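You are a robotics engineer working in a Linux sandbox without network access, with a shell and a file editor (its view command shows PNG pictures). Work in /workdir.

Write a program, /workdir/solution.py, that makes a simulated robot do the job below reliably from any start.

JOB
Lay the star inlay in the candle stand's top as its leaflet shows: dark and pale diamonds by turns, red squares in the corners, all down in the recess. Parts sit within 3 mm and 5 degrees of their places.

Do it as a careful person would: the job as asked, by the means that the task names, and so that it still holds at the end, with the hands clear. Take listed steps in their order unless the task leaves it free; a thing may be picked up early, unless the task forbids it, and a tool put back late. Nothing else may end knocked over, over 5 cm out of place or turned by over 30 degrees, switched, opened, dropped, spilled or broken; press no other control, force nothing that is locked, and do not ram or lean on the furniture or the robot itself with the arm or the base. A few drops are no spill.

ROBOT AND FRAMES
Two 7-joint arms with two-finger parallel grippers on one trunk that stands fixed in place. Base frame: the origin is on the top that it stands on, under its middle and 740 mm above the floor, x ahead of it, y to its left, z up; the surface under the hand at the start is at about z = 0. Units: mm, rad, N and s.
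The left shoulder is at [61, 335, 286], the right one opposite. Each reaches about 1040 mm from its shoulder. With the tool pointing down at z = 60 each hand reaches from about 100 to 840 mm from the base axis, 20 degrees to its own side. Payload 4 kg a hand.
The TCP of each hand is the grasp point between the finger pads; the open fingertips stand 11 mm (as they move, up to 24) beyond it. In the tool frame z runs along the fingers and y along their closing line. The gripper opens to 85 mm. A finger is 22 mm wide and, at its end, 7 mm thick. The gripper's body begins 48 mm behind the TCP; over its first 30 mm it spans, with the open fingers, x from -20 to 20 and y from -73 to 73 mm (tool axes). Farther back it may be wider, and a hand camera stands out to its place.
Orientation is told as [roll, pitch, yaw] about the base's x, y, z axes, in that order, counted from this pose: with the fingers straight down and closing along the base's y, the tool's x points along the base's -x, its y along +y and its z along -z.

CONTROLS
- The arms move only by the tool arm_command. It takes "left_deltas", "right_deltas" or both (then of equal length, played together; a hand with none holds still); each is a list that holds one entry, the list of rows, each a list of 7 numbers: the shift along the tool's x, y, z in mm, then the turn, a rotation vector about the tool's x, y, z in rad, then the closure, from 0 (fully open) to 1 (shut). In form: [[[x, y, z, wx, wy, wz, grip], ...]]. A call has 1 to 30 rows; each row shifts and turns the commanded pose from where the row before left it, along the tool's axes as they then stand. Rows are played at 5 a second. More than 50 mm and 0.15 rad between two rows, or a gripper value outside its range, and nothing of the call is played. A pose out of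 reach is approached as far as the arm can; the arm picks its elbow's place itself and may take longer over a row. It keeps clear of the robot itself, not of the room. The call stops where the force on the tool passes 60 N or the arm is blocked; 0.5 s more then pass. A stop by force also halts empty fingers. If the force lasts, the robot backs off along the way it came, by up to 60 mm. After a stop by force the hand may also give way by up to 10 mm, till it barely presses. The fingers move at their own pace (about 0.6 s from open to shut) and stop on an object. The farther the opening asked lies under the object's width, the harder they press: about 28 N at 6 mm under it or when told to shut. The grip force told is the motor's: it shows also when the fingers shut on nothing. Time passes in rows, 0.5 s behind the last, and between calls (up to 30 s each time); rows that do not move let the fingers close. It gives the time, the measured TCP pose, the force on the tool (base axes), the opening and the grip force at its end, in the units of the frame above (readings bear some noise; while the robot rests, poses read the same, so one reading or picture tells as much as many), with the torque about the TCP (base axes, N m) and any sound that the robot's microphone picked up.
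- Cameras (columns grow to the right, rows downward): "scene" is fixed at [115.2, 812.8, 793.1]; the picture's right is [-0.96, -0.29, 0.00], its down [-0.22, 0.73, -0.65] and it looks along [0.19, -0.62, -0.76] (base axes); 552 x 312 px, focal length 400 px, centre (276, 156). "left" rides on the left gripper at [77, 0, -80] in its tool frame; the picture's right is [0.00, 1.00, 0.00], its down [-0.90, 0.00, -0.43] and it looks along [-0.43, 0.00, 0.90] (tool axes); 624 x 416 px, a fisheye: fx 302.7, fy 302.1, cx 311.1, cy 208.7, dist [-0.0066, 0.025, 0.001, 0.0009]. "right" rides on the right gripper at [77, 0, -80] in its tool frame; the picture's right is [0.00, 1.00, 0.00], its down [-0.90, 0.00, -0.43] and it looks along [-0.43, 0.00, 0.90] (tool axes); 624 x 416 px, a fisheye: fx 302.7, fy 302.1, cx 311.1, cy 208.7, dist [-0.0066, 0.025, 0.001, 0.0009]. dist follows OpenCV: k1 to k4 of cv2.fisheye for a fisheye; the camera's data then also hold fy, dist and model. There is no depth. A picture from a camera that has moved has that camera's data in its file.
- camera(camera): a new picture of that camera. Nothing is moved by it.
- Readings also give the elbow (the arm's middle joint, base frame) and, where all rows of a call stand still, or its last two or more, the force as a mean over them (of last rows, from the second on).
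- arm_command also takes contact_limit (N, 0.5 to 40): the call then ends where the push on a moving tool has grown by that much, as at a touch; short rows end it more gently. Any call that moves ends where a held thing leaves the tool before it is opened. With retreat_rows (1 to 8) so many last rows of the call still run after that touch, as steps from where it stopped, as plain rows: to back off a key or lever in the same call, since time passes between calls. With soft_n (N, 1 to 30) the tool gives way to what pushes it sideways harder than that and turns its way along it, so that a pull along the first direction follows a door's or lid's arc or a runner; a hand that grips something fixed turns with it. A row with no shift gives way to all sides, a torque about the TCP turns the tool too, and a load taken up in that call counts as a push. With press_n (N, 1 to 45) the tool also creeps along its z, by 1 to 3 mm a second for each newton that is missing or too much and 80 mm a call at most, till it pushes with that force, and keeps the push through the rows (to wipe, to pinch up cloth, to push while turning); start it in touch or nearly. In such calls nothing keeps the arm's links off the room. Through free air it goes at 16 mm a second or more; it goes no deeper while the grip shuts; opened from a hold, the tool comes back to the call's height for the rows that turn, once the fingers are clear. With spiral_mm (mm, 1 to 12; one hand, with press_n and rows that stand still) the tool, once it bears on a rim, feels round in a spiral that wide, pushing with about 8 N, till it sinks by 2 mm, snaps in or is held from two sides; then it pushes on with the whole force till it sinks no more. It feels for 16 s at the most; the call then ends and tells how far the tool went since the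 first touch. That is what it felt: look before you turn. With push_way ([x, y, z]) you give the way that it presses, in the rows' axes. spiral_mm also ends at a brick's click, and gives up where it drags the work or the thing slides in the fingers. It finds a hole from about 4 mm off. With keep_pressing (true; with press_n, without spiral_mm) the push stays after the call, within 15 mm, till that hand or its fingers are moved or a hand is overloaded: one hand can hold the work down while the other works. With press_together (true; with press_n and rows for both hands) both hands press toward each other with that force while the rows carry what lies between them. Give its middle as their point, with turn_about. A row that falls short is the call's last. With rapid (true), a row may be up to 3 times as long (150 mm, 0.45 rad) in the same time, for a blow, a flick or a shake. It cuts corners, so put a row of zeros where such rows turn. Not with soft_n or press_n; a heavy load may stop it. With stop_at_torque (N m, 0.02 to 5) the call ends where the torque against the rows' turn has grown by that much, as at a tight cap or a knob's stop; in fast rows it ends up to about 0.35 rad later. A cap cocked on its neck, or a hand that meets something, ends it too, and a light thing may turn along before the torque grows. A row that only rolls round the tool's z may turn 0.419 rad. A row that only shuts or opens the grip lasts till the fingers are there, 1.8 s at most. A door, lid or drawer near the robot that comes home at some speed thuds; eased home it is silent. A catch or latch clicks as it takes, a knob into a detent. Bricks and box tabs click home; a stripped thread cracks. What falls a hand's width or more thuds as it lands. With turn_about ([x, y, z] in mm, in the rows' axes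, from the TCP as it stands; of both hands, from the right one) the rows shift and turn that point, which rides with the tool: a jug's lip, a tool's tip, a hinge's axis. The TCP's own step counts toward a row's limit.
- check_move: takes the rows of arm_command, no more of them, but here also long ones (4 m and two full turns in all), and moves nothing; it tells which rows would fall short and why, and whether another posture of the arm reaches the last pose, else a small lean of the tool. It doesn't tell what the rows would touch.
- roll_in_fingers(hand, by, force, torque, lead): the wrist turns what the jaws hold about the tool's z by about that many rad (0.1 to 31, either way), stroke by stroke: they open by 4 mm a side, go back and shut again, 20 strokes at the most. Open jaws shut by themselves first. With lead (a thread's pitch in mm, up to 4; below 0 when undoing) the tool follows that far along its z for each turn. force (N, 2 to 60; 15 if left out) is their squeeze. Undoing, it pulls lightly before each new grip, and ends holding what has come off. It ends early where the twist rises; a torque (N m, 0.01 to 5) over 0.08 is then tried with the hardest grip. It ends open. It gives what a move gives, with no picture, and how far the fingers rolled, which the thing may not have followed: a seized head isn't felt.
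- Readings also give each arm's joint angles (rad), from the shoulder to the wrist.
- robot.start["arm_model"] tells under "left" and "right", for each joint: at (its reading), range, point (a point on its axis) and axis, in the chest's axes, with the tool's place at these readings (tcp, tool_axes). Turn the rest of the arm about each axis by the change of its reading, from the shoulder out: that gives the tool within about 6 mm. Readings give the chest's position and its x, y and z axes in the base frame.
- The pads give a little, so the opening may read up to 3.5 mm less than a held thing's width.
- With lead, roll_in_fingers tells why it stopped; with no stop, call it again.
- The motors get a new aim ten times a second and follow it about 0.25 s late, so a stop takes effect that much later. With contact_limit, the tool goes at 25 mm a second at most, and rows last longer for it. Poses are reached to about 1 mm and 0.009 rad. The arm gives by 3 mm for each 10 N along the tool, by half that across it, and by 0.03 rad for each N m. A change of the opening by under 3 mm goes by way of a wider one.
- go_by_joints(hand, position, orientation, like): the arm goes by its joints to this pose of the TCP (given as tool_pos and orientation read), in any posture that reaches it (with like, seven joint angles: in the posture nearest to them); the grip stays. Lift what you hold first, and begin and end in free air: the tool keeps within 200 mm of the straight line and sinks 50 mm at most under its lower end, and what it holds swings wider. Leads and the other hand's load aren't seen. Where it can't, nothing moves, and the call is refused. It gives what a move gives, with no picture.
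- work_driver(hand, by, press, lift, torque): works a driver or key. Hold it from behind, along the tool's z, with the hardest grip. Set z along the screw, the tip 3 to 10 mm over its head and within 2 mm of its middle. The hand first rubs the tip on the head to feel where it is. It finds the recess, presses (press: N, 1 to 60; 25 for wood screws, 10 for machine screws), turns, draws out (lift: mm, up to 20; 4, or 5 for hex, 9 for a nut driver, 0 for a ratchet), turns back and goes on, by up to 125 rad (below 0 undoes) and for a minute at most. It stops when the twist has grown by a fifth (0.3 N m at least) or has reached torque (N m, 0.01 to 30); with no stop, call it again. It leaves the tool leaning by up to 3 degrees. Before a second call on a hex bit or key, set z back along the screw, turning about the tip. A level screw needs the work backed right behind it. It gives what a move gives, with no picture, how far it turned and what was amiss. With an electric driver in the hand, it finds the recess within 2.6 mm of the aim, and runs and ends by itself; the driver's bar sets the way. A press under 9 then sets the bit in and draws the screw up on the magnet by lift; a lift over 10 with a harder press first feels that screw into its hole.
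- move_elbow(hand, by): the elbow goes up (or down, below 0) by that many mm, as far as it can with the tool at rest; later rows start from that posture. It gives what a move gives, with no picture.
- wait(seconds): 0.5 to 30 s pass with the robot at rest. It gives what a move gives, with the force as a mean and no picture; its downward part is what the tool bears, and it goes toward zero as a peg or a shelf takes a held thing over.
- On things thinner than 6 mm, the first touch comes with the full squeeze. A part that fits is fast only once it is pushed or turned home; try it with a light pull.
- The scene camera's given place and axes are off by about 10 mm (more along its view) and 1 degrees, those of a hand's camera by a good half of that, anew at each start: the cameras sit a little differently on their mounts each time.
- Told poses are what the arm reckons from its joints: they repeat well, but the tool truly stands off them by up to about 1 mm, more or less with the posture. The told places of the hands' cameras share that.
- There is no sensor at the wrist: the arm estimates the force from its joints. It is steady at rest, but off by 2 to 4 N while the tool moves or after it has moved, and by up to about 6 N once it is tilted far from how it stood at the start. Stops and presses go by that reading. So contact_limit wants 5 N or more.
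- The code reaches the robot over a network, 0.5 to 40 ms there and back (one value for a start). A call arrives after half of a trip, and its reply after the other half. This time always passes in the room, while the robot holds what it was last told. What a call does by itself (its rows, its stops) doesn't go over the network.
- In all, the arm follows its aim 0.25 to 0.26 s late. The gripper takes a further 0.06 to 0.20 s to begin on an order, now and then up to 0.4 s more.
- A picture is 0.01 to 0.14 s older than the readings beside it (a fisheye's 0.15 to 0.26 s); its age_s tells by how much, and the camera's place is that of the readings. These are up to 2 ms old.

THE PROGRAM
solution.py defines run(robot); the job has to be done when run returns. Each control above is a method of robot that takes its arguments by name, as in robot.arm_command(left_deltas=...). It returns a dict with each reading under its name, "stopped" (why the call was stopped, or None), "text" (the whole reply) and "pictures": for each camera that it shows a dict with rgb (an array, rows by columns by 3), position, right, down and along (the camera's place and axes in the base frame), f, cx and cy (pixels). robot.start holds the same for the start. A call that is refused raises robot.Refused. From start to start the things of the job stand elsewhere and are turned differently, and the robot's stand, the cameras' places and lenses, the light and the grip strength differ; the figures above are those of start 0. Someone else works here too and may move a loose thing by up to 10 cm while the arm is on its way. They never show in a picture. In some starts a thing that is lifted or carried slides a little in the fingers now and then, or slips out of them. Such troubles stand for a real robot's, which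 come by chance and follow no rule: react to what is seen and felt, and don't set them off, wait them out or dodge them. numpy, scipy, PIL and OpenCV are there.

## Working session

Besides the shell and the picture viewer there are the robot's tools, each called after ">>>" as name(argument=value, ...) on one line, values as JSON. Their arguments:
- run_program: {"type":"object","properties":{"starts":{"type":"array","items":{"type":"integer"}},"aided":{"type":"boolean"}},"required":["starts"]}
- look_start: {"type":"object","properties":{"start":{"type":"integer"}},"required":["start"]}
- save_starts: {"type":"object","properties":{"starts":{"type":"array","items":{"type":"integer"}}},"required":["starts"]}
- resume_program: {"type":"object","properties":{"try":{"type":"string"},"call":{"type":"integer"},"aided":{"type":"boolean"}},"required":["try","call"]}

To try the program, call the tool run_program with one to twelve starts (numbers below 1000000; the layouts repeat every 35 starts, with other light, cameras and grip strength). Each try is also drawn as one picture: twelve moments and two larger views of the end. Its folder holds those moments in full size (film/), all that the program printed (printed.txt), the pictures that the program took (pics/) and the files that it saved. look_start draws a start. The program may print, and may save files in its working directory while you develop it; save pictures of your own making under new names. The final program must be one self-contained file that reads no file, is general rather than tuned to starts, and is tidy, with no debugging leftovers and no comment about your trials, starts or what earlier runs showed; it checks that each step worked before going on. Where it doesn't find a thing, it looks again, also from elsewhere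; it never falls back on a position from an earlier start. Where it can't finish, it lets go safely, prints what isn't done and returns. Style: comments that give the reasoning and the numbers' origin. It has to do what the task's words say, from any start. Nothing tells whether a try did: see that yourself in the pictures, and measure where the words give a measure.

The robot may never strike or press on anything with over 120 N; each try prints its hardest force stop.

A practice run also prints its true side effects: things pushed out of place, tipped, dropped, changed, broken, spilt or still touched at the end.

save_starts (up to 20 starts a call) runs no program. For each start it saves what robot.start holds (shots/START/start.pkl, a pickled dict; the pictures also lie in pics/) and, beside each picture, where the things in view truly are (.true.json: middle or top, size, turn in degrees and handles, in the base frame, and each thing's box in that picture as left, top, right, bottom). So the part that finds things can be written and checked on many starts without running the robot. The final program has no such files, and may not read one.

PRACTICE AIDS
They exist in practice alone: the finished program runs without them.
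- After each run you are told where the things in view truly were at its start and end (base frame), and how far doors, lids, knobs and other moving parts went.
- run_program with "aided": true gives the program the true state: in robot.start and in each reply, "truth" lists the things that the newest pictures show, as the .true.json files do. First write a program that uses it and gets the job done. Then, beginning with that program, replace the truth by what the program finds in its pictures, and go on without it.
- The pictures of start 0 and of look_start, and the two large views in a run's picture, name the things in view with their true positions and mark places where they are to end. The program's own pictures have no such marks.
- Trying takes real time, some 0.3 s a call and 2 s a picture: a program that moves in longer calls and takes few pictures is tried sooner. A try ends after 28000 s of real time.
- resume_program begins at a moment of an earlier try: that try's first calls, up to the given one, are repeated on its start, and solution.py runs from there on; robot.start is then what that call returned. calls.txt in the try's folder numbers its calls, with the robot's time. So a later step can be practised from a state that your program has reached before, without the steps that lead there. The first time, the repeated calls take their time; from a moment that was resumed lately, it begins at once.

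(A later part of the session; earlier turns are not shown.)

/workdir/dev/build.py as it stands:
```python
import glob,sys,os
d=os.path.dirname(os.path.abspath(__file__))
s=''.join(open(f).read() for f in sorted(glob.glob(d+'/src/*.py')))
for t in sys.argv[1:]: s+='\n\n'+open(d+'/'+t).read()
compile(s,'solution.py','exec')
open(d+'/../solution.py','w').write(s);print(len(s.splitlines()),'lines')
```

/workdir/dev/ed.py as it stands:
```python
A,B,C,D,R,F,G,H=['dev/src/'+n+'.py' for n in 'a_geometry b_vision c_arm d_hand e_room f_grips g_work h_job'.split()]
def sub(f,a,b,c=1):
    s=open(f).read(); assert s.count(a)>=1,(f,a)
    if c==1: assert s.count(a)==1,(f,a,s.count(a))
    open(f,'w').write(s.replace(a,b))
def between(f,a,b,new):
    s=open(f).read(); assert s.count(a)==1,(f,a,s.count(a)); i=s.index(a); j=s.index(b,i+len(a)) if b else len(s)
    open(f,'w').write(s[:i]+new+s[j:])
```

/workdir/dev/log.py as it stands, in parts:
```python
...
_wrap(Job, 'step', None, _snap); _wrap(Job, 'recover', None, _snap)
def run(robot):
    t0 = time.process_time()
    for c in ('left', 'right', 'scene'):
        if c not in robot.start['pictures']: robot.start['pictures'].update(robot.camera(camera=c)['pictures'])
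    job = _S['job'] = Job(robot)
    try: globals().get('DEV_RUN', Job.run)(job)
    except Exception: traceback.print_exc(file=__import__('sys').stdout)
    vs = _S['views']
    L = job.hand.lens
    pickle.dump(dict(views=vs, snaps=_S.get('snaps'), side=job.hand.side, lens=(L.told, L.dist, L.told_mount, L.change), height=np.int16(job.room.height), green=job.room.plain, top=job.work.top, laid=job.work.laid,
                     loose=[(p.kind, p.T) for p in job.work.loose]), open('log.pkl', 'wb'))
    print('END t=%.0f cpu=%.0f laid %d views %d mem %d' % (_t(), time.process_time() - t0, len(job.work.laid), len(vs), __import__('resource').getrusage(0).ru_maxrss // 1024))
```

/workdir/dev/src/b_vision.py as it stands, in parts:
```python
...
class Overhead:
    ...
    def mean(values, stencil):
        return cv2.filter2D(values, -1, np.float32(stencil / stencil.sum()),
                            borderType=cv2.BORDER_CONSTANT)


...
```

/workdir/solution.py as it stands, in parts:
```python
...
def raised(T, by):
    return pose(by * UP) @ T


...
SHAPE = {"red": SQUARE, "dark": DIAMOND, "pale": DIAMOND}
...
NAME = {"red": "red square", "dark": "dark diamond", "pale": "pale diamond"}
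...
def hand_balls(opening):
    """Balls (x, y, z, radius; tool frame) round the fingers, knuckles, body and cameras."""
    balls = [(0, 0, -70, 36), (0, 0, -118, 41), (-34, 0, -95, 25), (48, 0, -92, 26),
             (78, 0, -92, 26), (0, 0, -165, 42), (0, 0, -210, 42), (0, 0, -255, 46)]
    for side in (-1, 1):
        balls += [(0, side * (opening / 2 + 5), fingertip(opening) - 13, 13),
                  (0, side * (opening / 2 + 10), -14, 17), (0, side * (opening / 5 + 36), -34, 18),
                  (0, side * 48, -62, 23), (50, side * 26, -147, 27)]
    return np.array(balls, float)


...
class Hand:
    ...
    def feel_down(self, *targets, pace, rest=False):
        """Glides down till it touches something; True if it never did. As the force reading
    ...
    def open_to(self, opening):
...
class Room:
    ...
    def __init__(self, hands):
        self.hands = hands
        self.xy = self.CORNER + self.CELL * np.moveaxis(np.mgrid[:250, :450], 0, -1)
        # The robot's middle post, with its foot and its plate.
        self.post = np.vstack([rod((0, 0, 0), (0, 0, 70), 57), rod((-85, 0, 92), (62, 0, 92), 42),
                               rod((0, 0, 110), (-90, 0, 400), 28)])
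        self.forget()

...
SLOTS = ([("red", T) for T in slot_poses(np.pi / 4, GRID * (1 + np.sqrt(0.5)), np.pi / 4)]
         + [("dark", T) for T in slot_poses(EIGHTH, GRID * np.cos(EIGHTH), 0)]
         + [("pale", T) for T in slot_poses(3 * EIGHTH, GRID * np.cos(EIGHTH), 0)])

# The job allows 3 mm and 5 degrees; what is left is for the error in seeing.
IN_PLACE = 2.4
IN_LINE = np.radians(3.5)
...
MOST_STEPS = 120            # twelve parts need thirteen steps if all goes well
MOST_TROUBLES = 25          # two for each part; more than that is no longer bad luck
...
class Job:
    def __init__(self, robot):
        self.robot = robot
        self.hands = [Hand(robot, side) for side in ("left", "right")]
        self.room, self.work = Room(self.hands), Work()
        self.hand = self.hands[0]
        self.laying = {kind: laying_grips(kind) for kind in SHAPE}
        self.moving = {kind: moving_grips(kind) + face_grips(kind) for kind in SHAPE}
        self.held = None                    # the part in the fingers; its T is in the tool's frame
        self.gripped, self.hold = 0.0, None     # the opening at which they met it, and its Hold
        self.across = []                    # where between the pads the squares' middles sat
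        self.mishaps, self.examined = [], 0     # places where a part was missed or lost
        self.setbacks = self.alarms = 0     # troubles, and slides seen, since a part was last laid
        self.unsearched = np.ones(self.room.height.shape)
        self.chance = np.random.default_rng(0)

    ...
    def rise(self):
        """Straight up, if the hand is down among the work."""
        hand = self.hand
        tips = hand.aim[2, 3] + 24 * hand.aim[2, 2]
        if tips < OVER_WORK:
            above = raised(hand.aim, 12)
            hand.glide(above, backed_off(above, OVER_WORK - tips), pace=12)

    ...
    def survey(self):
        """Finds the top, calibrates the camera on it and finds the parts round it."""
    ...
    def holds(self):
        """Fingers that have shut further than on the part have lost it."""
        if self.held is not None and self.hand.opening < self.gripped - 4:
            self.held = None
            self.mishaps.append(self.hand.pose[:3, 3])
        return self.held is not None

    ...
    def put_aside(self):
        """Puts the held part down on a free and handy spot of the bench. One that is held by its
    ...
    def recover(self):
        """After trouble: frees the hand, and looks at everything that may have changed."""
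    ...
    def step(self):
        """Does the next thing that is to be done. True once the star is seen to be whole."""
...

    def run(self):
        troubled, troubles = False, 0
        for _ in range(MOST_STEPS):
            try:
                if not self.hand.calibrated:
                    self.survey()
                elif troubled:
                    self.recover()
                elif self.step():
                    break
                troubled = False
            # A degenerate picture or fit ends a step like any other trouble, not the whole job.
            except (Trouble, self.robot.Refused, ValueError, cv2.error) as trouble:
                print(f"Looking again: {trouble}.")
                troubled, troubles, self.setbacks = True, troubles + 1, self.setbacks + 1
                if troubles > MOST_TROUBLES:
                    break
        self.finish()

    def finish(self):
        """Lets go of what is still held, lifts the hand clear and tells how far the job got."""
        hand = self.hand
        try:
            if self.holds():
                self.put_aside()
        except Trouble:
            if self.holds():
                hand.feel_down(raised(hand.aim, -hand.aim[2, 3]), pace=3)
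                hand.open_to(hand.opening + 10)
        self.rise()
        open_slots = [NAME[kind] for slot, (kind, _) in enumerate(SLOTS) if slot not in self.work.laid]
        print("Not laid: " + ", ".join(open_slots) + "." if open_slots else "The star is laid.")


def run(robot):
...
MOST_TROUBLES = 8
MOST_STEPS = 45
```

View /workdir/view/a.png

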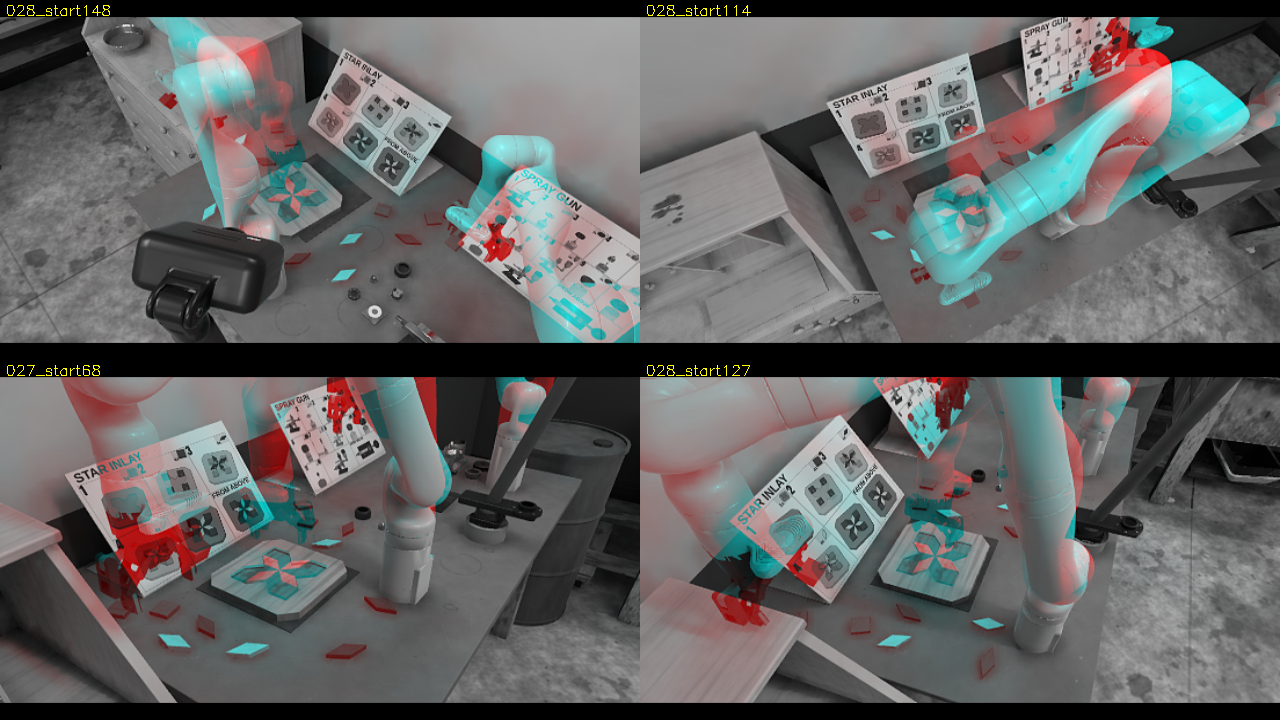

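```bash
cd /workdir && cat > /tmp/e2.py <<'EOF'
exec(open('dev/ed.py').read())
between(H,'    def run(self):\n','def run(robot):','''    def run(self):
        whole, troubled, troubles = False, False, 0
        for _ in range(MOST_STEPS):
            try:
                if not self.hand.calibrated:
                    self.survey()
                elif troubled:
                    self.recover()
                else:
                    whole = self.step()
                troubled = False
            except self.failures as trouble:
                print(f"Looking again: {trouble}.")
                troubled, troubles, self.setbacks = True, troubles + 1, self.setbacks + 1
            if whole or troubles > MOST_TROUBLES:
                break
        self.let_go()
        undone = [f"laying a {NAME[kind]}" for slot, (kind, _) in enumerate(SLOTS) if slot not in self.work.laid]
        print("The star is laid." if whole else f"Not done: {', '.join(undone + ['the last check'])}.")

    def let_go(self):
        """Puts down what is still held, if need be just where the hand is, and lifts the hand clear."""
        hand = self.hand
        try:
            if self.holds():
                self.put_aside()
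        except self.failures:
            if self.holds():
                hand.feel_down(raised(hand.aim, -hand.aim[2, 3]), pace=3)
                hand.open_to(hand.opening + 10)
        self.rise()


''')
sub(H,'''        self.robot = robot
        self.hands = [Hand''','''        self.robot = robot
        # A degenerate picture or fit ends a step like any other trouble, not the whole job.
        self.failures = Trouble, robot.Refused, ValueError, cv2.error
        self.hands = [Hand''')
sub(H,'''# The job
# ---''','''# The job. Each choice goes to the least sum of costs. Their unit is one large move (3 rad of
# a joint, or 300 mm); a margin costs nothing while it is ample, then the square of what it lacks.
# ---''')
sub(C,'''    """Balls (x, y, z, radius; tool frame) round the fingers, knuckles, body and cameras."""''',
'''    """Balls (x, y, z, radius; tool frame) round the fingers, knuckles, body and cameras, by the
    gripper's told sizes and, farther back, by its outline as the cameras show it."""''')
sub(R,"# The robot's middle post, with its foot and its plate.","# The robot's middle post, with its foot and its plate, as the cameras show them.")
EOF
python3 /tmp/e2.py && python3 dev/build.py && python3 - <<'EOF'
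import ast,re,collections
src=open('/workdir/solution.py').read(); t=ast.parse(src)
loads=collections.Counter()
for n in ast.walk(t):
    if isinstance(n,ast.Name) and isinstance(n.ctx,ast.Load): loads[n.id]+=1
    if isinstance(n,ast.Attribute) and isinstance(n.ctx,ast.Load): loads[n.attr]+=1
defs=set()
for n in ast.walk(t):
    if isinstance(n,(ast.FunctionDef,ast.ClassDef)): defs.add(n.name)
    if isinstance(n,ast.Name) and isinstance(n.ctx,ast.Store): defs.add(n.id)
    if isinstance(n,ast.Attribute) and isinstance(n.ctx,ast.Store): defs.add(n.attr)
print('never read:',sorted(d for d in defs if not loads[d]))
for f in ast.walk(t):
    if isinstance(f,ast.FunctionDef):
        l={n.id for n in ast.walk(f) if isinstance(n,ast.Name) and isinstance(n.ctx,ast.Load)}
        s={n.id for n in ast.walk(f) if isinstance(n,ast.Name) and isinstance(n.ctx,ast.Store)}|{a.arg for a in f.args.args}
        u=s-l-{'_','self'}
        if u: print('unused in',f.name,u)
print('longest line',max(map(len,src.splitlines())))
print([l.strip() for l in src.splitlines() if re.search(r'\b(open\(|print\(|trial|tries|truth|debug|TODO|earlier|\bruns?\b)',l)])
EOF
echo 'MOST_TROUBLES = 0' > dev/x_p0.py && python3 dev/build.py log.py x_p0.py
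```

```text
2346 lines
never read: ['_', '__init__']
longest line 117
['run = np.linspace(0, ends[-1], 48, endpoint=False)', 'side = np.searchsorted(ends, run, "right") - 1', 'border = hull[side] + unit(sides[side]) * (run - ends[side])[:, None]', 'the leaflet\'s corners and the like have a pale part\'s edges, but their colour runs on."""', 'def run(self):', 'print(f"Looking again: {trouble}.")', 'print("The star is laid." if whole else f"Not done: {\', \'.join(undone + [\'the last check\'])}.")', 'def run(robot):', 'Job(robot).run()']
2443 lines
```

>>> run_program(starts=[66])

```text
start 66: the program ran to its end; ended at 106 s after 59 calls; force stops 0; side effects: none; picture: runs/029_start66/film.png
truly, at the start (base frame, mm): candle stand top middle [293.0, 538.0, 14.0], turned -88.0 degrees; walnut diamond middle [102.0, 735.0, 7.0], turned 179.0 degrees; holly diamond middle [74.0, 662.0, 7.0], turned 15.0 degrees; walnut diamond middle [323.0, 721.0, 7.0], turned -11.0 degrees; holly diamond middle [267.0, 821.0, 7.0], turned -152.0 degrees; walnut diamond middle [34.0, 432.0, 7.0], turned 93.0 degrees; holly diamond middle [226.0, 287.0, 7.0], turned -52.0 degrees; walnut diamond middle [365.0, 235.0, 7.0], turned -81.0 degrees; holly diamond middle [328.0, 354.0, 7.0], turned 169.0 degrees; padauk square middle [485.0, 813.0, 7.0], turned 51.0 degrees; padauk square middle [414.0, 721.0, 7.0], turned -68.0 degrees; padauk square middle [421.0, 350.0, 7.0], turned 18.0 degrees; padauk square middle [466.0, 231.0, 7.0], turned -31.0 degrees; spray gun leaflet middle [569.0, -60.0, 133.0], turned -90.0 degrees; retaining ring middle [297.0, 185.0, 12.0], turned -90.0 degrees; air cap middle [233.0, 142.0, 18.0], turned -90.0 degrees
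truly, at the end (base frame, mm): candle stand top middle [293.0, 538.0, 14.0], turned -88.0 degrees; walnut diamond middle [102.0, 735.0, 7.0], turned 179.0 degrees; holly diamond middle [74.0, 662.0, 7.0], turned 15.0 degrees; walnut diamond middle [323.0, 721.0, 7.0], turned -11.0 degrees; holly diamond middle [267.0, 821.0, 7.0], turned -152.0 degrees; walnut diamond middle [34.0, 432.0, 7.0], turned 93.0 degrees; holly diamond middle [226.0, 287.0, 7.0], turned -52.0 degrees; walnut diamond middle [365.0, 235.0, 7.0], turned -81.0 degrees; holly diamond middle [328.0, 354.0, 7.0], turned 169.0 degrees; padauk square middle [414.0, 721.0, 7.0], turned -68.0 degrees; padauk square middle [-39.0, 622.0, 7.0], turned -150.0 degrees; padauk square middle [466.0, 231.0, 7.0], turned -31.0 degrees
truly, parts that move: right pull-out support slides from 0 (shut) to 260 (open) mm: 0 at the start, 0 to 0 on the way, 0 at the end
Looking again: a red square has slid in the fingers.
Not done: laying a red square, laying a red square, laying a red square, laying a red square, laying a dark diamond, laying a dark diamond, laying a dark diamond, laying a dark diamond, laying a pale diamond, laying a pale diamond, laying a pale diamond, laying a pale diamond, the last check.
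END t=106 cpu=25 laid 0 views 11 mem 230
```

```bash
cd /workdir && python3 - <<'EOF'
exec(open('dev/ed.py').read())
sub(H,'''        undone = [f"laying a {NAME[kind]}" for slot, (kind, _) in enumerate(SLOTS) if slot not in self.work.laid]
''','''        left = [kind for slot, (kind, _) in enumerate(SLOTS) if slot not in self.work.laid]
        undone = [f"laying {left.count(kind)} of the {NAME[kind]}s" for kind in SHAPE if kind in left]
''')
EOF
python3 dev/build.py && rm -rf dev/src_030 && cp -r dev/src dev/src_030 && cp solution.py dev/final_030.py && md5sum solution.py && tail -45 solution.py
```

```text
2347 lines
06bea57eab784e2ba785bbaba5165ec2  solution.py
            return self.next_kind() is None
        if strays:
            self.clear_top(max(strays, key=lambda part: part.T[2, 3]))
        elif parts:
            self.fetch(self.plan(parts))
        else:
            raise Trouble(f"no {NAME[kind]} is to be seen")
        return False

    def run(self):
        whole, troubled, troubles = False, False, 0
        for _ in range(MOST_STEPS):
            try:
                if not self.hand.calibrated:
                    self.survey()
                elif troubled:
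                    self.recover()
                else:
                    whole = self.step()
                troubled = False
            except self.failures as trouble:
                print(f"Looking again: {trouble}.")
                troubled, troubles, self.setbacks = True, troubles + 1, self.setbacks + 1
            if whole or troubles > MOST_TROUBLES:
                break
        self.let_go()
        left = [kind for slot, (kind, _) in enumerate(SLOTS) if slot not in self.work.laid]
        undone = [f"laying {left.count(kind)} of the {NAME[kind]}s" for kind in SHAPE if kind in left]
        print("The star is laid." if whole else f"Not done: {', '.join(undone + ['the last check'])}.")

    def let_go(self):
        """Puts down what is still held, if need be just where the hand is, and lifts the hand clear."""
        hand = self.hand
        try:
            if self.holds():
                self.put_aside()
        except self.failures:
            if self.holds():
                hand.feel_down(raised(hand.aim, -hand.aim[2, 3]), pace=3)
                hand.open_to(hand.opening + 10)
        self.rise()


def run(robot):
    Job(robot).run()
```

>>> run_program(starts=[1000,2002,3004,4006,5008,6010])

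```text
start 1000: the program ran to its end; ended at 717 s after 458 calls; force stops 0; side effects: none; picture: runs/030_start1000/film.png
truly, at the start (base frame, mm): candle stand top middle [290.0, 145.0, 14.0], turned -90.0 degrees; walnut diamond middle [280.0, 439.0, 7.0], turned 164.0 degrees; holly diamond middle [74.0, 208.0, 7.0], turned 177.0 degrees; walnut diamond middle [336.0, 348.0, 7.0], turned 142.0 degrees; holly diamond middle [233.0, 354.0, 7.0], turned 37.0 degrees; walnut diamond middle [83.0, 89.0, 7.0], turned 37.0 degrees; holly diamond middle [137.0, -97.0, 7.0], turned -1.0 degrees; walnut diamond middle [266.0, -121.0, 7.0], turned 36.0 degrees; holly diamond middle [296.0, -43.0, 7.0], turned -7.0 degrees; padauk square middle [445.0, 419.0, 7.0], turned -124.0 degrees; padauk square middle [415.0, 314.0, 7.0], turned 4.0 degrees; padauk square middle [379.0, -45.0, 7.0], turned -83.0 degrees; padauk square middle [565.0, -115.0, 7.0], turned -26.0 degrees; inlay leaflet middle [556.0, 145.0, 133.0], turned -90.0 degrees; retaining ring middle [297.0, -215.0, 12.0], turned -90.0 degrees; right pull-out support middle [349.0, 562.0, -54.0], slid to 0.0 (shut 0.0, open 260.0)
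truly, at the end (base frame, mm): candle stand top middle [290.0, 145.0, 14.0], turned -90.0 degrees; walnut diamond middle [254.0, 129.0, 26.0], turned 22.0 degrees; holly diamond middle [254.0, 159.0, 26.0], turned 158.0 degrees; walnut diamond middle [306.0, 108.0, 26.0], turned 113.0 degrees; holly diamond middle [305.0, 180.0, 26.0], turned -113.0 degrees; walnut diamond middle [275.0, 181.0, 26.0], turned 113.0 degrees; holly diamond middle [276.0, 109.0, 26.0], turned 67.0 degrees; walnut diamond middle [327.0, 160.0, 26.0], turned 22.0 degrees; holly diamond middle [326.0, 130.0, 26.0], turned -23.0 degrees; padauk square middle [341.0, 196.0, 26.0], turned -90.0 degrees; padauk square middle [239.0, 196.0, 26.0], turned -180.0 degrees; padauk square middle [341.0, 94.0, 26.0], turned -90.0 degrees; padauk square middle [239.0, 94.0, 26.0], turned 0.0 degrees; inlay leaflet middle [556.0, 145.0, 133.0], turned -90.0 degrees; fluid nozzle middle [223.0, -185.0, 11.0], turned -90.0 degrees; air baffle middle [155.0, -185.0, 5.0], turned -90.0 degrees
truly, parts that move: right pull-out support slides from 0 (shut) to 260 (open) mm: 0 at the start, 0 to 0 on the way, 0 at the end
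Looking again: a pale diamond has slid in the fingers.
The star is laid.

start 2002: the program ran to its end; ended at 788 s after 528 calls; force stops 0; side effects: none; picture: runs/030_start2002/film.png
truly, at the start (base frame, mm): candle stand top middle [224.0, 501.0, 14.0], turned 88.0 degrees; walnut diamond middle [66.0, 627.0, 7.0], turned 97.0 degrees; holly diamond middle [256.0, 717.0, 7.0], turned -12.0 degrees; walnut diamond middle [361.0, 662.0, 7.0], turned 8.0 degrees; holly diamond middle [389.0, 751.0, 7.0], turned 70.0 degrees; walnut diamond middle [231.0, 279.0, 7.0], turned -7.0 degrees; holly diamond middle [136.0, 226.0, 7.0], turned 179.0 degrees; walnut diamond middle [348.0, 222.0, 7.0], turned 77.0 degrees; holly diamond middle [370.0, 299.0, 7.0], turned 4.0 degrees; padauk square middle [487.0, 753.0, 7.0], turned 59.0 degrees; padauk square middle [466.0, 663.0, 7.0], turned -90.0 degrees; padauk square middle [459.0, 294.0, 7.0], turned 93.0 degrees; padauk square middle [443.0, 157.0, 7.0], turned -29.0 degrees; air cap middle [283.0, 92.0, 18.0], turned -90.0 degrees; retaining ring middle [347.0, 135.0, 12.0], turned -90.0 degrees; head gasket middle [205.0, 92.0, 18.0], turned -90.0 degrees
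truly, at the end (base frame, mm): candle stand top middle [225.0, 502.0, 14.0], turned 88.0 degrees; walnut diamond middle [262.0, 516.0, 26.0], turned 21.0 degrees; holly diamond middle [260.0, 487.0, 26.0], turned -24.0 degrees; walnut diamond middle [211.0, 539.0, 26.0], turned -70.0 degrees; holly diamond middle [241.0, 537.0, 26.0], turned 65.0 degrees; walnut diamond middle [238.0, 465.0, 26.0], turned 110.0 degrees; holly diamond middle [189.0, 519.0, 26.0], turned -25.0 degrees; walnut diamond middle [188.0, 489.0, 26.0], turned -160.0 degrees; holly diamond middle [209.0, 467.0, 26.0], turned 65.0 degrees; padauk square middle [278.0, 551.0, 26.0], turned 88.0 degrees; padauk square middle [176.0, 555.0, 26.0], turned 178.0 degrees; padauk square middle [172.0, 453.0, 26.0], turned 88.0 degrees; padauk square middle [274.0, 449.0, 26.0], turned 88.0 degrees; air baffle middle [205.0, 165.0, 5.0], turned -90.0 degrees; fluid nozzle middle [273.0, 165.0, 11.0], turned -90.0 degrees; inlay leaflet middle [619.0, 495.0, 133.0], turned -90.0 degrees
truly, parts that move: right pull-out support slides from 0 (shut) to 260 (open) mm: 0 at the start, 0 to 0 on the way, 0 at the end
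Looking again: a red square has slid in the fingers.
Looking again: a red square has slid in the fingers.
Looking again: the fingers missed a dark diamond.
Looking again: a dark diamond slipped out of the fingers.
The star is laid.

start 3004: the program ran to its end; ended at 569 s after 394 calls; force stops 0; side effects: none; picture: runs/030_start3004/film.png
truly, at the start (base frame, mm): candle stand top middle [350.0, 192.0, 14.0], turned -90.0 degrees; walnut diamond middle [137.0, 404.0, 7.0], turned -84.0 degrees; holly diamond middle [257.0, 393.0, 7.0], turned -19.0 degrees; walnut diamond middle [369.0, 361.0, 7.0], turned 2.0 degrees; holly diamond middle [344.0, 476.0, 7.0], turned -175.0 degrees; walnut diamond middle [230.0, 7.0, 7.0], turned 1.0 degrees; holly diamond middle [226.0, -64.0, 7.0], turned -6.0 degrees; walnut diamond middle [452.0, -93.0, 7.0], turned 85.0 degrees; holly diamond middle [347.0, -13.0, 7.0], turned -35.0 degrees; padauk square middle [449.0, 462.0, 7.0], turned 173.0 degrees; padauk square middle [450.0, 387.0, 7.0], turned 112.0 degrees; padauk square middle [458.0, 10.0, 7.0], turned -48.0 degrees; padauk square middle [537.0, -141.0, 7.0], turned -6.0 degrees; retaining ring middle [347.0, -165.0, 12.0], turned -90.0 degrees; fluid nozzle middle [273.0, -135.0, 11.0], turned -90.0 degrees; inlay leaflet middle [620.0, 190.0, 133.0], turned -91.0 degrees
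truly, at the end (base frame, mm): candle stand top middle [350.0, 191.0, 14.0], turned -90.0 degrees; walnut diamond middle [313.0, 175.0, 26.0], turned -158.0 degrees; holly diamond middle [363.0, 227.0, 26.0], turned -112.0 degrees; walnut diamond middle [365.0, 155.0, 26.0], turned -67.0 degrees; holly diamond middle [314.0, 205.0, 26.0], turned 158.0 degrees; walnut diamond middle [387.0, 207.0, 26.0], turned 23.0 degrees; holly diamond middle [335.0, 155.0, 26.0], turned 67.0 degrees; walnut diamond middle [334.0, 228.0, 26.0], turned 113.0 degrees; holly diamond middle [386.0, 177.0, 26.0], turned -22.0 degrees; padauk square middle [299.0, 140.0, 26.0], turned -180.0 degrees; padauk square middle [401.0, 243.0, 26.0], turned 90.0 degrees; padauk square middle [401.0, 141.0, 26.0], turned 0.0 degrees; padauk square middle [298.0, 242.0, 26.0], turned 90.0 degrees; inlay leaflet middle [620.0, 190.0, 133.0], turned -91.0 degrees; fluid nozzle middle [273.0, -135.0, 11.0], turned -90.0 degrees; retaining ring middle [347.0, -165.0, 12.0], turned -90.0 degrees
truly, parts that move: right pull-out support slides from 0 (shut) to 260 (open) mm: 0 at the start, 0 to 0 on the way, 0 at the end
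Looking again: the fingers met something on their way to a red square.
The star is laid.

start 4006: the program ran to its end; ended at 512 s after 357 calls; force stops 0; side effects: none; picture: runs/030_start4006/film.png
truly, at the start (base frame, mm): candle stand top middle [263.0, 144.0, 14.0], turned 177.0 degrees; walnut diamond middle [173.0, 389.0, 7.0], turned -13.0 degrees; holly diamond middle [207.0, 318.0, 7.0], turned -12.0 degrees; walnut diamond middle [304.0, 315.0, 7.0], turned -164.0 degrees; holly diamond middle [266.0, 420.0, 7.0], turned 120.0 degrees; walnut diamond middle [224.0, -29.0, 7.0], turned -24.0 degrees; holly diamond middle [209.0, -115.0, 7.0], turned -21.0 degrees; walnut diamond middle [309.0, -120.0, 7.0], turned -6.0 degrees; holly diamond middle [319.0, -44.0, 7.0], turned 135.0 degrees; padauk square middle [369.0, 409.0, 7.0], turned 60.0 degrees; padauk square middle [396.0, 341.0, 7.0], turned -95.0 degrees; padauk square middle [401.0, -29.0, 7.0], turned -85.0 degrees; padauk square middle [445.0, -204.0, 7.0], turned -171.0 degrees; inlay leaflet middle [555.0, 115.0, 133.0], turned -86.0 degrees; retaining ring middle [297.0, -215.0, 12.0], turned -90.0 degrees; fluid nozzle middle [223.0, -185.0, 11.0], turned -90.0 degrees
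truly, at the end (base frame, mm): candle stand top middle [262.0, 144.0, 14.0], turned 177.0 degrees; walnut diamond middle [226.0, 132.0, 26.0], turned -161.0 degrees; holly diamond middle [227.0, 162.0, 26.0], turned -26.0 degrees; walnut diamond middle [249.0, 181.0, 26.0], turned 109.0 degrees; holly diamond middle [278.0, 179.0, 26.0], turned 65.0 degrees; walnut diamond middle [276.0, 106.0, 26.0], turned -71.0 degrees; holly diamond middle [298.0, 127.0, 26.0], turned -26.0 degrees; walnut diamond middle [300.0, 158.0, 26.0], turned 19.0 degrees; holly diamond middle [245.0, 109.0, 26.0], turned 64.0 degrees; padauk square middle [311.0, 90.0, 26.0], turned -3.0 degrees; padauk square middle [316.0, 192.0, 26.0], turned -93.0 degrees; padauk square middle [208.0, 96.0, 26.0], turned -3.0 degrees; padauk square middle [214.0, 198.0, 26.0], turned -93.0 degrees; inlay leaflet middle [555.0, 115.0, 133.0], turned -86.0 degrees; fluid nozzle middle [223.0, -185.0, 11.0], turned -90.0 degrees; air baffle middle [155.0, -185.0, 5.0], turned -90.0 degrees
truly, parts that move: right pull-out support slides from 0 (shut) to 260 (open) mm: 0 at the start, 0 to 0 on the way, 0 at the end
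The star is laid.

start 5008: the program ran to its end; ended at 748 s after 489 calls; force stops 0; side effects: none; picture: runs/030_start5008/film.png
truly, at the start (base frame, mm): candle stand top middle [213.0, 144.0, 14.0], turned -172.0 degrees; walnut diamond middle [130.0, 413.0, 7.0], turned -13.0 degrees; holly diamond middle [212.0, 331.0, 7.0], turned -44.0 degrees; walnut diamond middle [306.0, 327.0, 7.0], turned 13.0 degrees; holly diamond middle [347.0, 436.0, 7.0], turned -5.0 degrees; walnut diamond middle [166.0, -89.0, 7.0], turned 14.0 degrees; holly diamond middle [1.0, -103.0, 7.0], turned -133.0 degrees; walnut diamond middle [291.0, -118.0, 7.0], turned 3.0 degrees; holly diamond middle [309.0, -44.0, 7.0], turned 18.0 degrees; padauk square middle [487.0, 418.0, 7.0], turned -117.0 degrees; padauk square middle [400.0, 344.0, 7.0], turned 161.0 degrees; padauk square middle [398.0, -29.0, 7.0], turned 7.0 degrees; padauk square middle [413.0, -149.0, 7.0], turned 65.0 degrees; inlay leaflet middle [559.0, 120.0, 133.0], turned -89.0 degrees; right pull-out support middle [349.0, 562.0, -54.0], slid to 0.0 (shut 0.0, open 260.0); retaining ring middle [297.0, -215.0, 12.0], turned -90.0 degrees
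truly, at the end (base frame, mm): candle stand top middle [213.0, 144.0, 14.0], turned -172.0 degrees; walnut diamond middle [193.0, 178.0, 26.0], turned -59.0 degrees; holly diamond middle [223.0, 181.0, 26.0], turned -105.0 degrees; walnut diamond middle [179.0, 124.0, 26.0], turned -148.0 degrees; holly diamond middle [204.0, 107.0, 26.0], turned -103.0 degrees; walnut diamond middle [247.0, 163.0, 26.0], turned 31.0 degrees; holly diamond middle [174.0, 153.0, 26.0], turned -14.0 degrees; walnut diamond middle [233.0, 110.0, 26.0], turned -58.0 degrees; holly diamond middle [250.0, 133.0, 26.0], turned -14.0 degrees; padauk square middle [155.0, 187.0, 26.0], turned 98.0 degrees; padauk square middle [256.0, 202.0, 26.0], turned -172.0 degrees; padauk square middle [271.0, 101.0, 26.0], turned 8.0 degrees; padauk square middle [170.0, 86.0, 26.0], turned 98.0 degrees; inlay leaflet middle [559.0, 118.0, 133.0], turned -89.0 degrees; fluid nozzle middle [223.0, -185.0, 11.0], turned -90.0 degrees; air baffle middle [155.0, -185.0, 5.0], turned -90.0 degrees
truly, parts that move: right pull-out support slides from 0 (shut) to 260 (open) mm: 0 at the start, 0 to 0 on the way, 0 at the end
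Looking again: the fingers missed a red square.
Looking again: the top is no longer where it was.
The star is laid.

start 6010: the program ran to its end; ended at 560 s after 373 calls; force stops 0; side effects: none; picture: runs/030_start6010/film.png
truly, at the start (base frame, mm): candle stand top middle [290.0, 545.0, 14.0], turned -90.0 degrees; walnut diamond middle [173.0, 840.0, 7.0], turned -142.0 degrees; holly diamond middle [92.0, 669.0, 7.0], turned 159.0 degrees; walnut diamond middle [262.0, 731.0, 7.0], turned 18.0 degrees; holly diamond middle [425.0, 836.0, 7.0], turned -176.0 degrees; walnut diamond middle [50.0, 496.0, 7.0], turned -113.0 degrees; holly diamond middle [209.0, 297.0, 7.0], turned -50.0 degrees; walnut diamond middle [324.0, 268.0, 7.0], turned -13.0 degrees; holly diamond middle [263.0, 380.0, 7.0], turned 1.0 degrees; padauk square middle [520.0, 816.0, 7.0], turned -37.0 degrees; padauk square middle [393.0, 712.0, 7.0], turned 113.0 degrees; padauk square middle [419.0, 393.0, 7.0], turned 8.0 degrees; padauk square middle [425.0, 282.0, 7.0], turned -4.0 degrees; inlay leaflet middle [569.0, 545.0, 133.0], turned -90.0 degrees; spray gun leaflet middle [569.0, -60.0, 133.0], turned -90.0 degrees; retaining ring middle [297.0, 185.0, 12.0], turned -90.0 degrees
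truly, at the end (base frame, mm): candle stand top middle [289.0, 545.0, 14.0], turned -90.0 degrees; walnut diamond middle [274.0, 581.0, 26.0], turned 112.0 degrees; holly diamond middle [305.0, 580.0, 26.0], turned 67.0 degrees; walnut diamond middle [326.0, 560.0, 26.0], turned 23.0 degrees; holly diamond middle [253.0, 559.0, 26.0], turned -23.0 degrees; walnut diamond middle [252.0, 529.0, 26.0], turned -157.0 degrees; holly diamond middle [274.0, 509.0, 26.0], turned 66.0 degrees; walnut diamond middle [304.0, 508.0, 26.0], turned 112.0 degrees; holly diamond middle [325.0, 530.0, 26.0], turned -22.0 degrees; padauk square middle [238.0, 494.0, 26.0], turned -91.0 degrees; padauk square middle [340.0, 596.0, 26.0], turned 90.0 degrees; padauk square middle [238.0, 596.0, 26.0], turned 0.0 degrees; padauk square middle [340.0, 493.0, 26.0], turned 0.0 degrees; inlay leaflet middle [569.0, 545.0, 133.0], turned -90.0 degrees; retaining ring middle [297.0, 185.0, 12.0], turned -90.0 degrees; air baffle middle [155.0, 215.0, 5.0], turned -90.0 degrees
truly, parts that move: right pull-out support slides from 0 (shut) to 260 (open) mm: 0 at the start, 0 to 0 on the way, 0 at the end
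The star is laid.
```

View /workdir/runs/030_start5008/film.png

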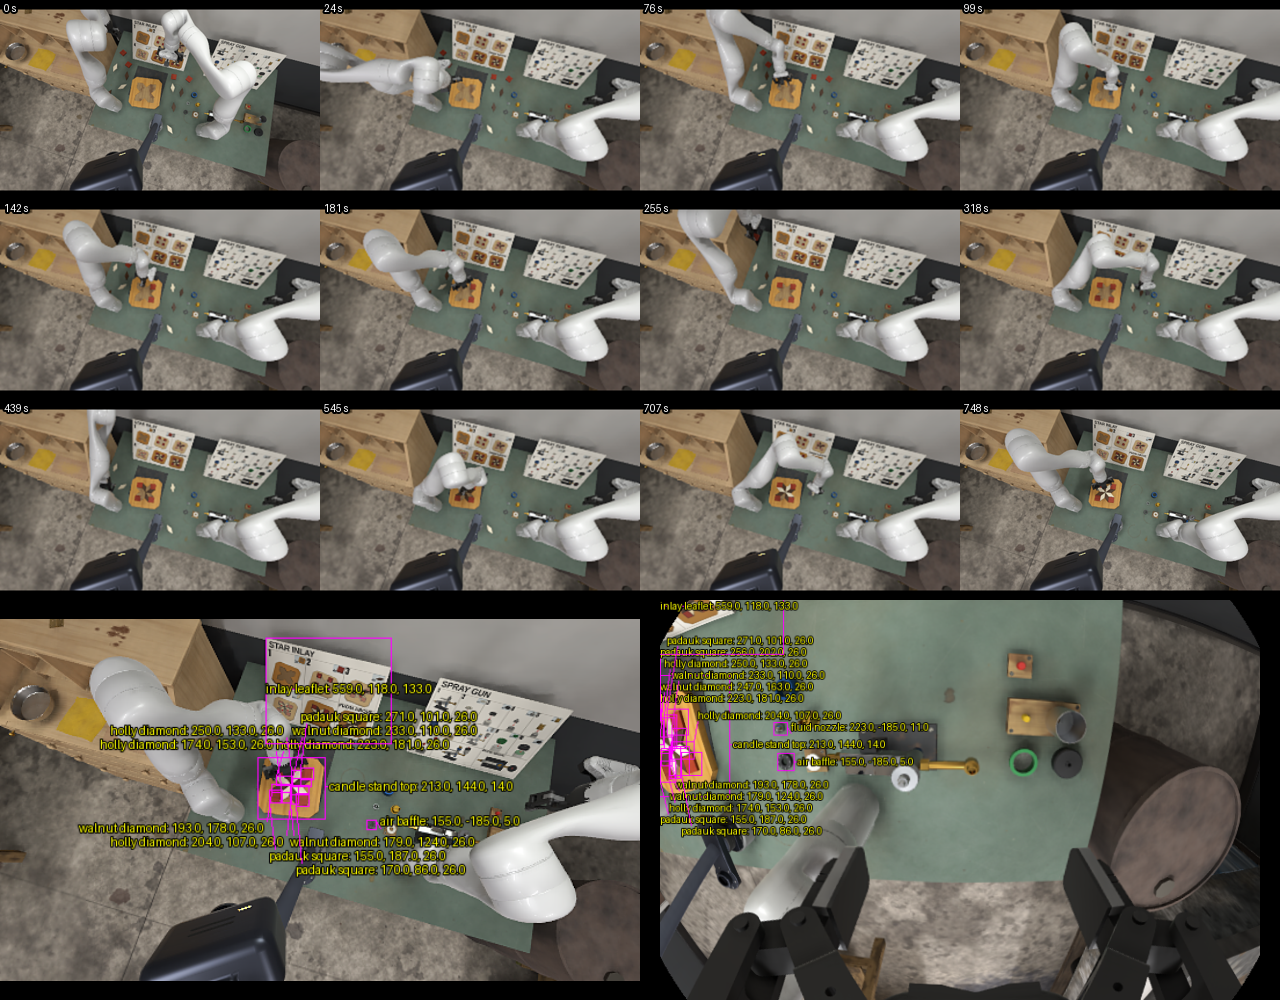

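```bash
cd /workdir && cat > dev/meas.py <<'EOF'
# lines: start  topx topy topyaw | 8 diamonds (walnut, holly by turns) x y yaw | 4 squares
import sys,numpy as np
G=42;R=G*np.cos(np.pi/8)
slots={'d':[(R,22.5+90*k) for k in range(4)],'p':[(R,67.5+90*k) for k in range(4)],'r':[(G*(1+.5**.5),45+90*k) for k in range(4)]}
for l in sys.stdin:
    v=list(map(float,l.replace('|',' ').split()))
    if not v: continue
    s,top,ps=int(v[0]),v[1:4],np.array(v[4:]).reshape(-1,3); e=[];a=[];used=set()
    for k,p in zip('dpdpdpdprrrr',ps):
        z=(complex(*p[:2])-complex(*top[:2]))*np.exp(-1j*np.radians(top[2]))
        d,ang=min((abs(z-r*np.exp(1j*np.radians(g))),g) for r,g in slots[k]); used.add((k,ang))
        per=90 if k=='r' else 180; want=0 if k=='r' else ang
        e.append(d); a.append(abs((p[2]-top[2]-want+per/2)%per-per/2))
    print(s,'slots',len(used),'worst %.1f mm (%s) mean %.1f, worst %.1f deg'%(max(e),'dpdpdpdprrrr'[int(np.argmax(e))],np.mean(e),max(a)))
EOF
python3 dev/meas.py <<'EOF'
1000 290 145 -90|254 129 22 254 159 158 306 108 113 305 180 -113 275 181 113 276 109 67 327 160 22 326 130 -23|341 196 -90 239 196 -180 341 94 -90 239 94 0
2002 225 502 88|262 516 21 260 487 -24 211 539 -70 241 537 65 238 465 110 189 519 -25 188 489 -160 209 467 65|278 551 88 176 555 178 172 453 88 274 449 88
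3004 350 191 -90|313 175 -158 363 227 -112 365 155 -67 314 205 158 387 207 23 335 155 67 334 228 113 386 177 -22|299 140 -180 401 243 90 401 141 0 298 242 90
4006 262 144 177|226 132 -161 227 162 -26 249 181 109 278 179 65 276 106 -71 298 127 -26 300 158 19 245 109 64|311 90 -3 316 192 -93 208 96 -3 214 198 -93
5008 213 144 -172|193 178 -59 223 181 -105 179 124 -148 204 107 -103 247 163 31 174 153 -14 233 110 -58 250 133 -14|155 187 98 256 202 -172 271 101 8 170 86 98
6010 289 545 -90|274 581 112 305 580 67 326 560 23 253 559 -23 252 529 -157 274 509 66 304 508 112 325 530 -22|238 494 -91 340 596 90 238 596 0 340 493 0
EOF
ls runs/030_start5008/pics | wc -l; sed -n 1,6p runs/030_start5008/calls.txt | cut -c1-200; grep -c . runs/030_start5008/calls.txt; grep -i "stop" runs/030_start5008/calls.txt | cut -c1-200 | head
```

```text
1000 slots 12 worst 1.6 mm (d) mean 0.7, worst 0.5 deg
2002 slots 12 worst 1.1 mm (p) mean 0.7, worst 0.5 deg
3004 slots 12 worst 1.9 mm (p) mean 1.1, worst 0.5 deg
4006 slots 12 worst 1.8 mm (d) mean 1.0, worst 0.5 deg
5008 slots 12 worst 1.6 mm (p) mean 0.9, worst 1.5 deg
6010 slots 12 worst 1.6 mm (d) mean 0.8, worst 1.5 deg
212
1 5.3 s arm_command
2 6.4 s arm_command
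3 8.3 s go_by_joints
4 10.1 s go_by_joints
5 11.8 s go_by_joints
6 14.2 s go_by_joints
489
```

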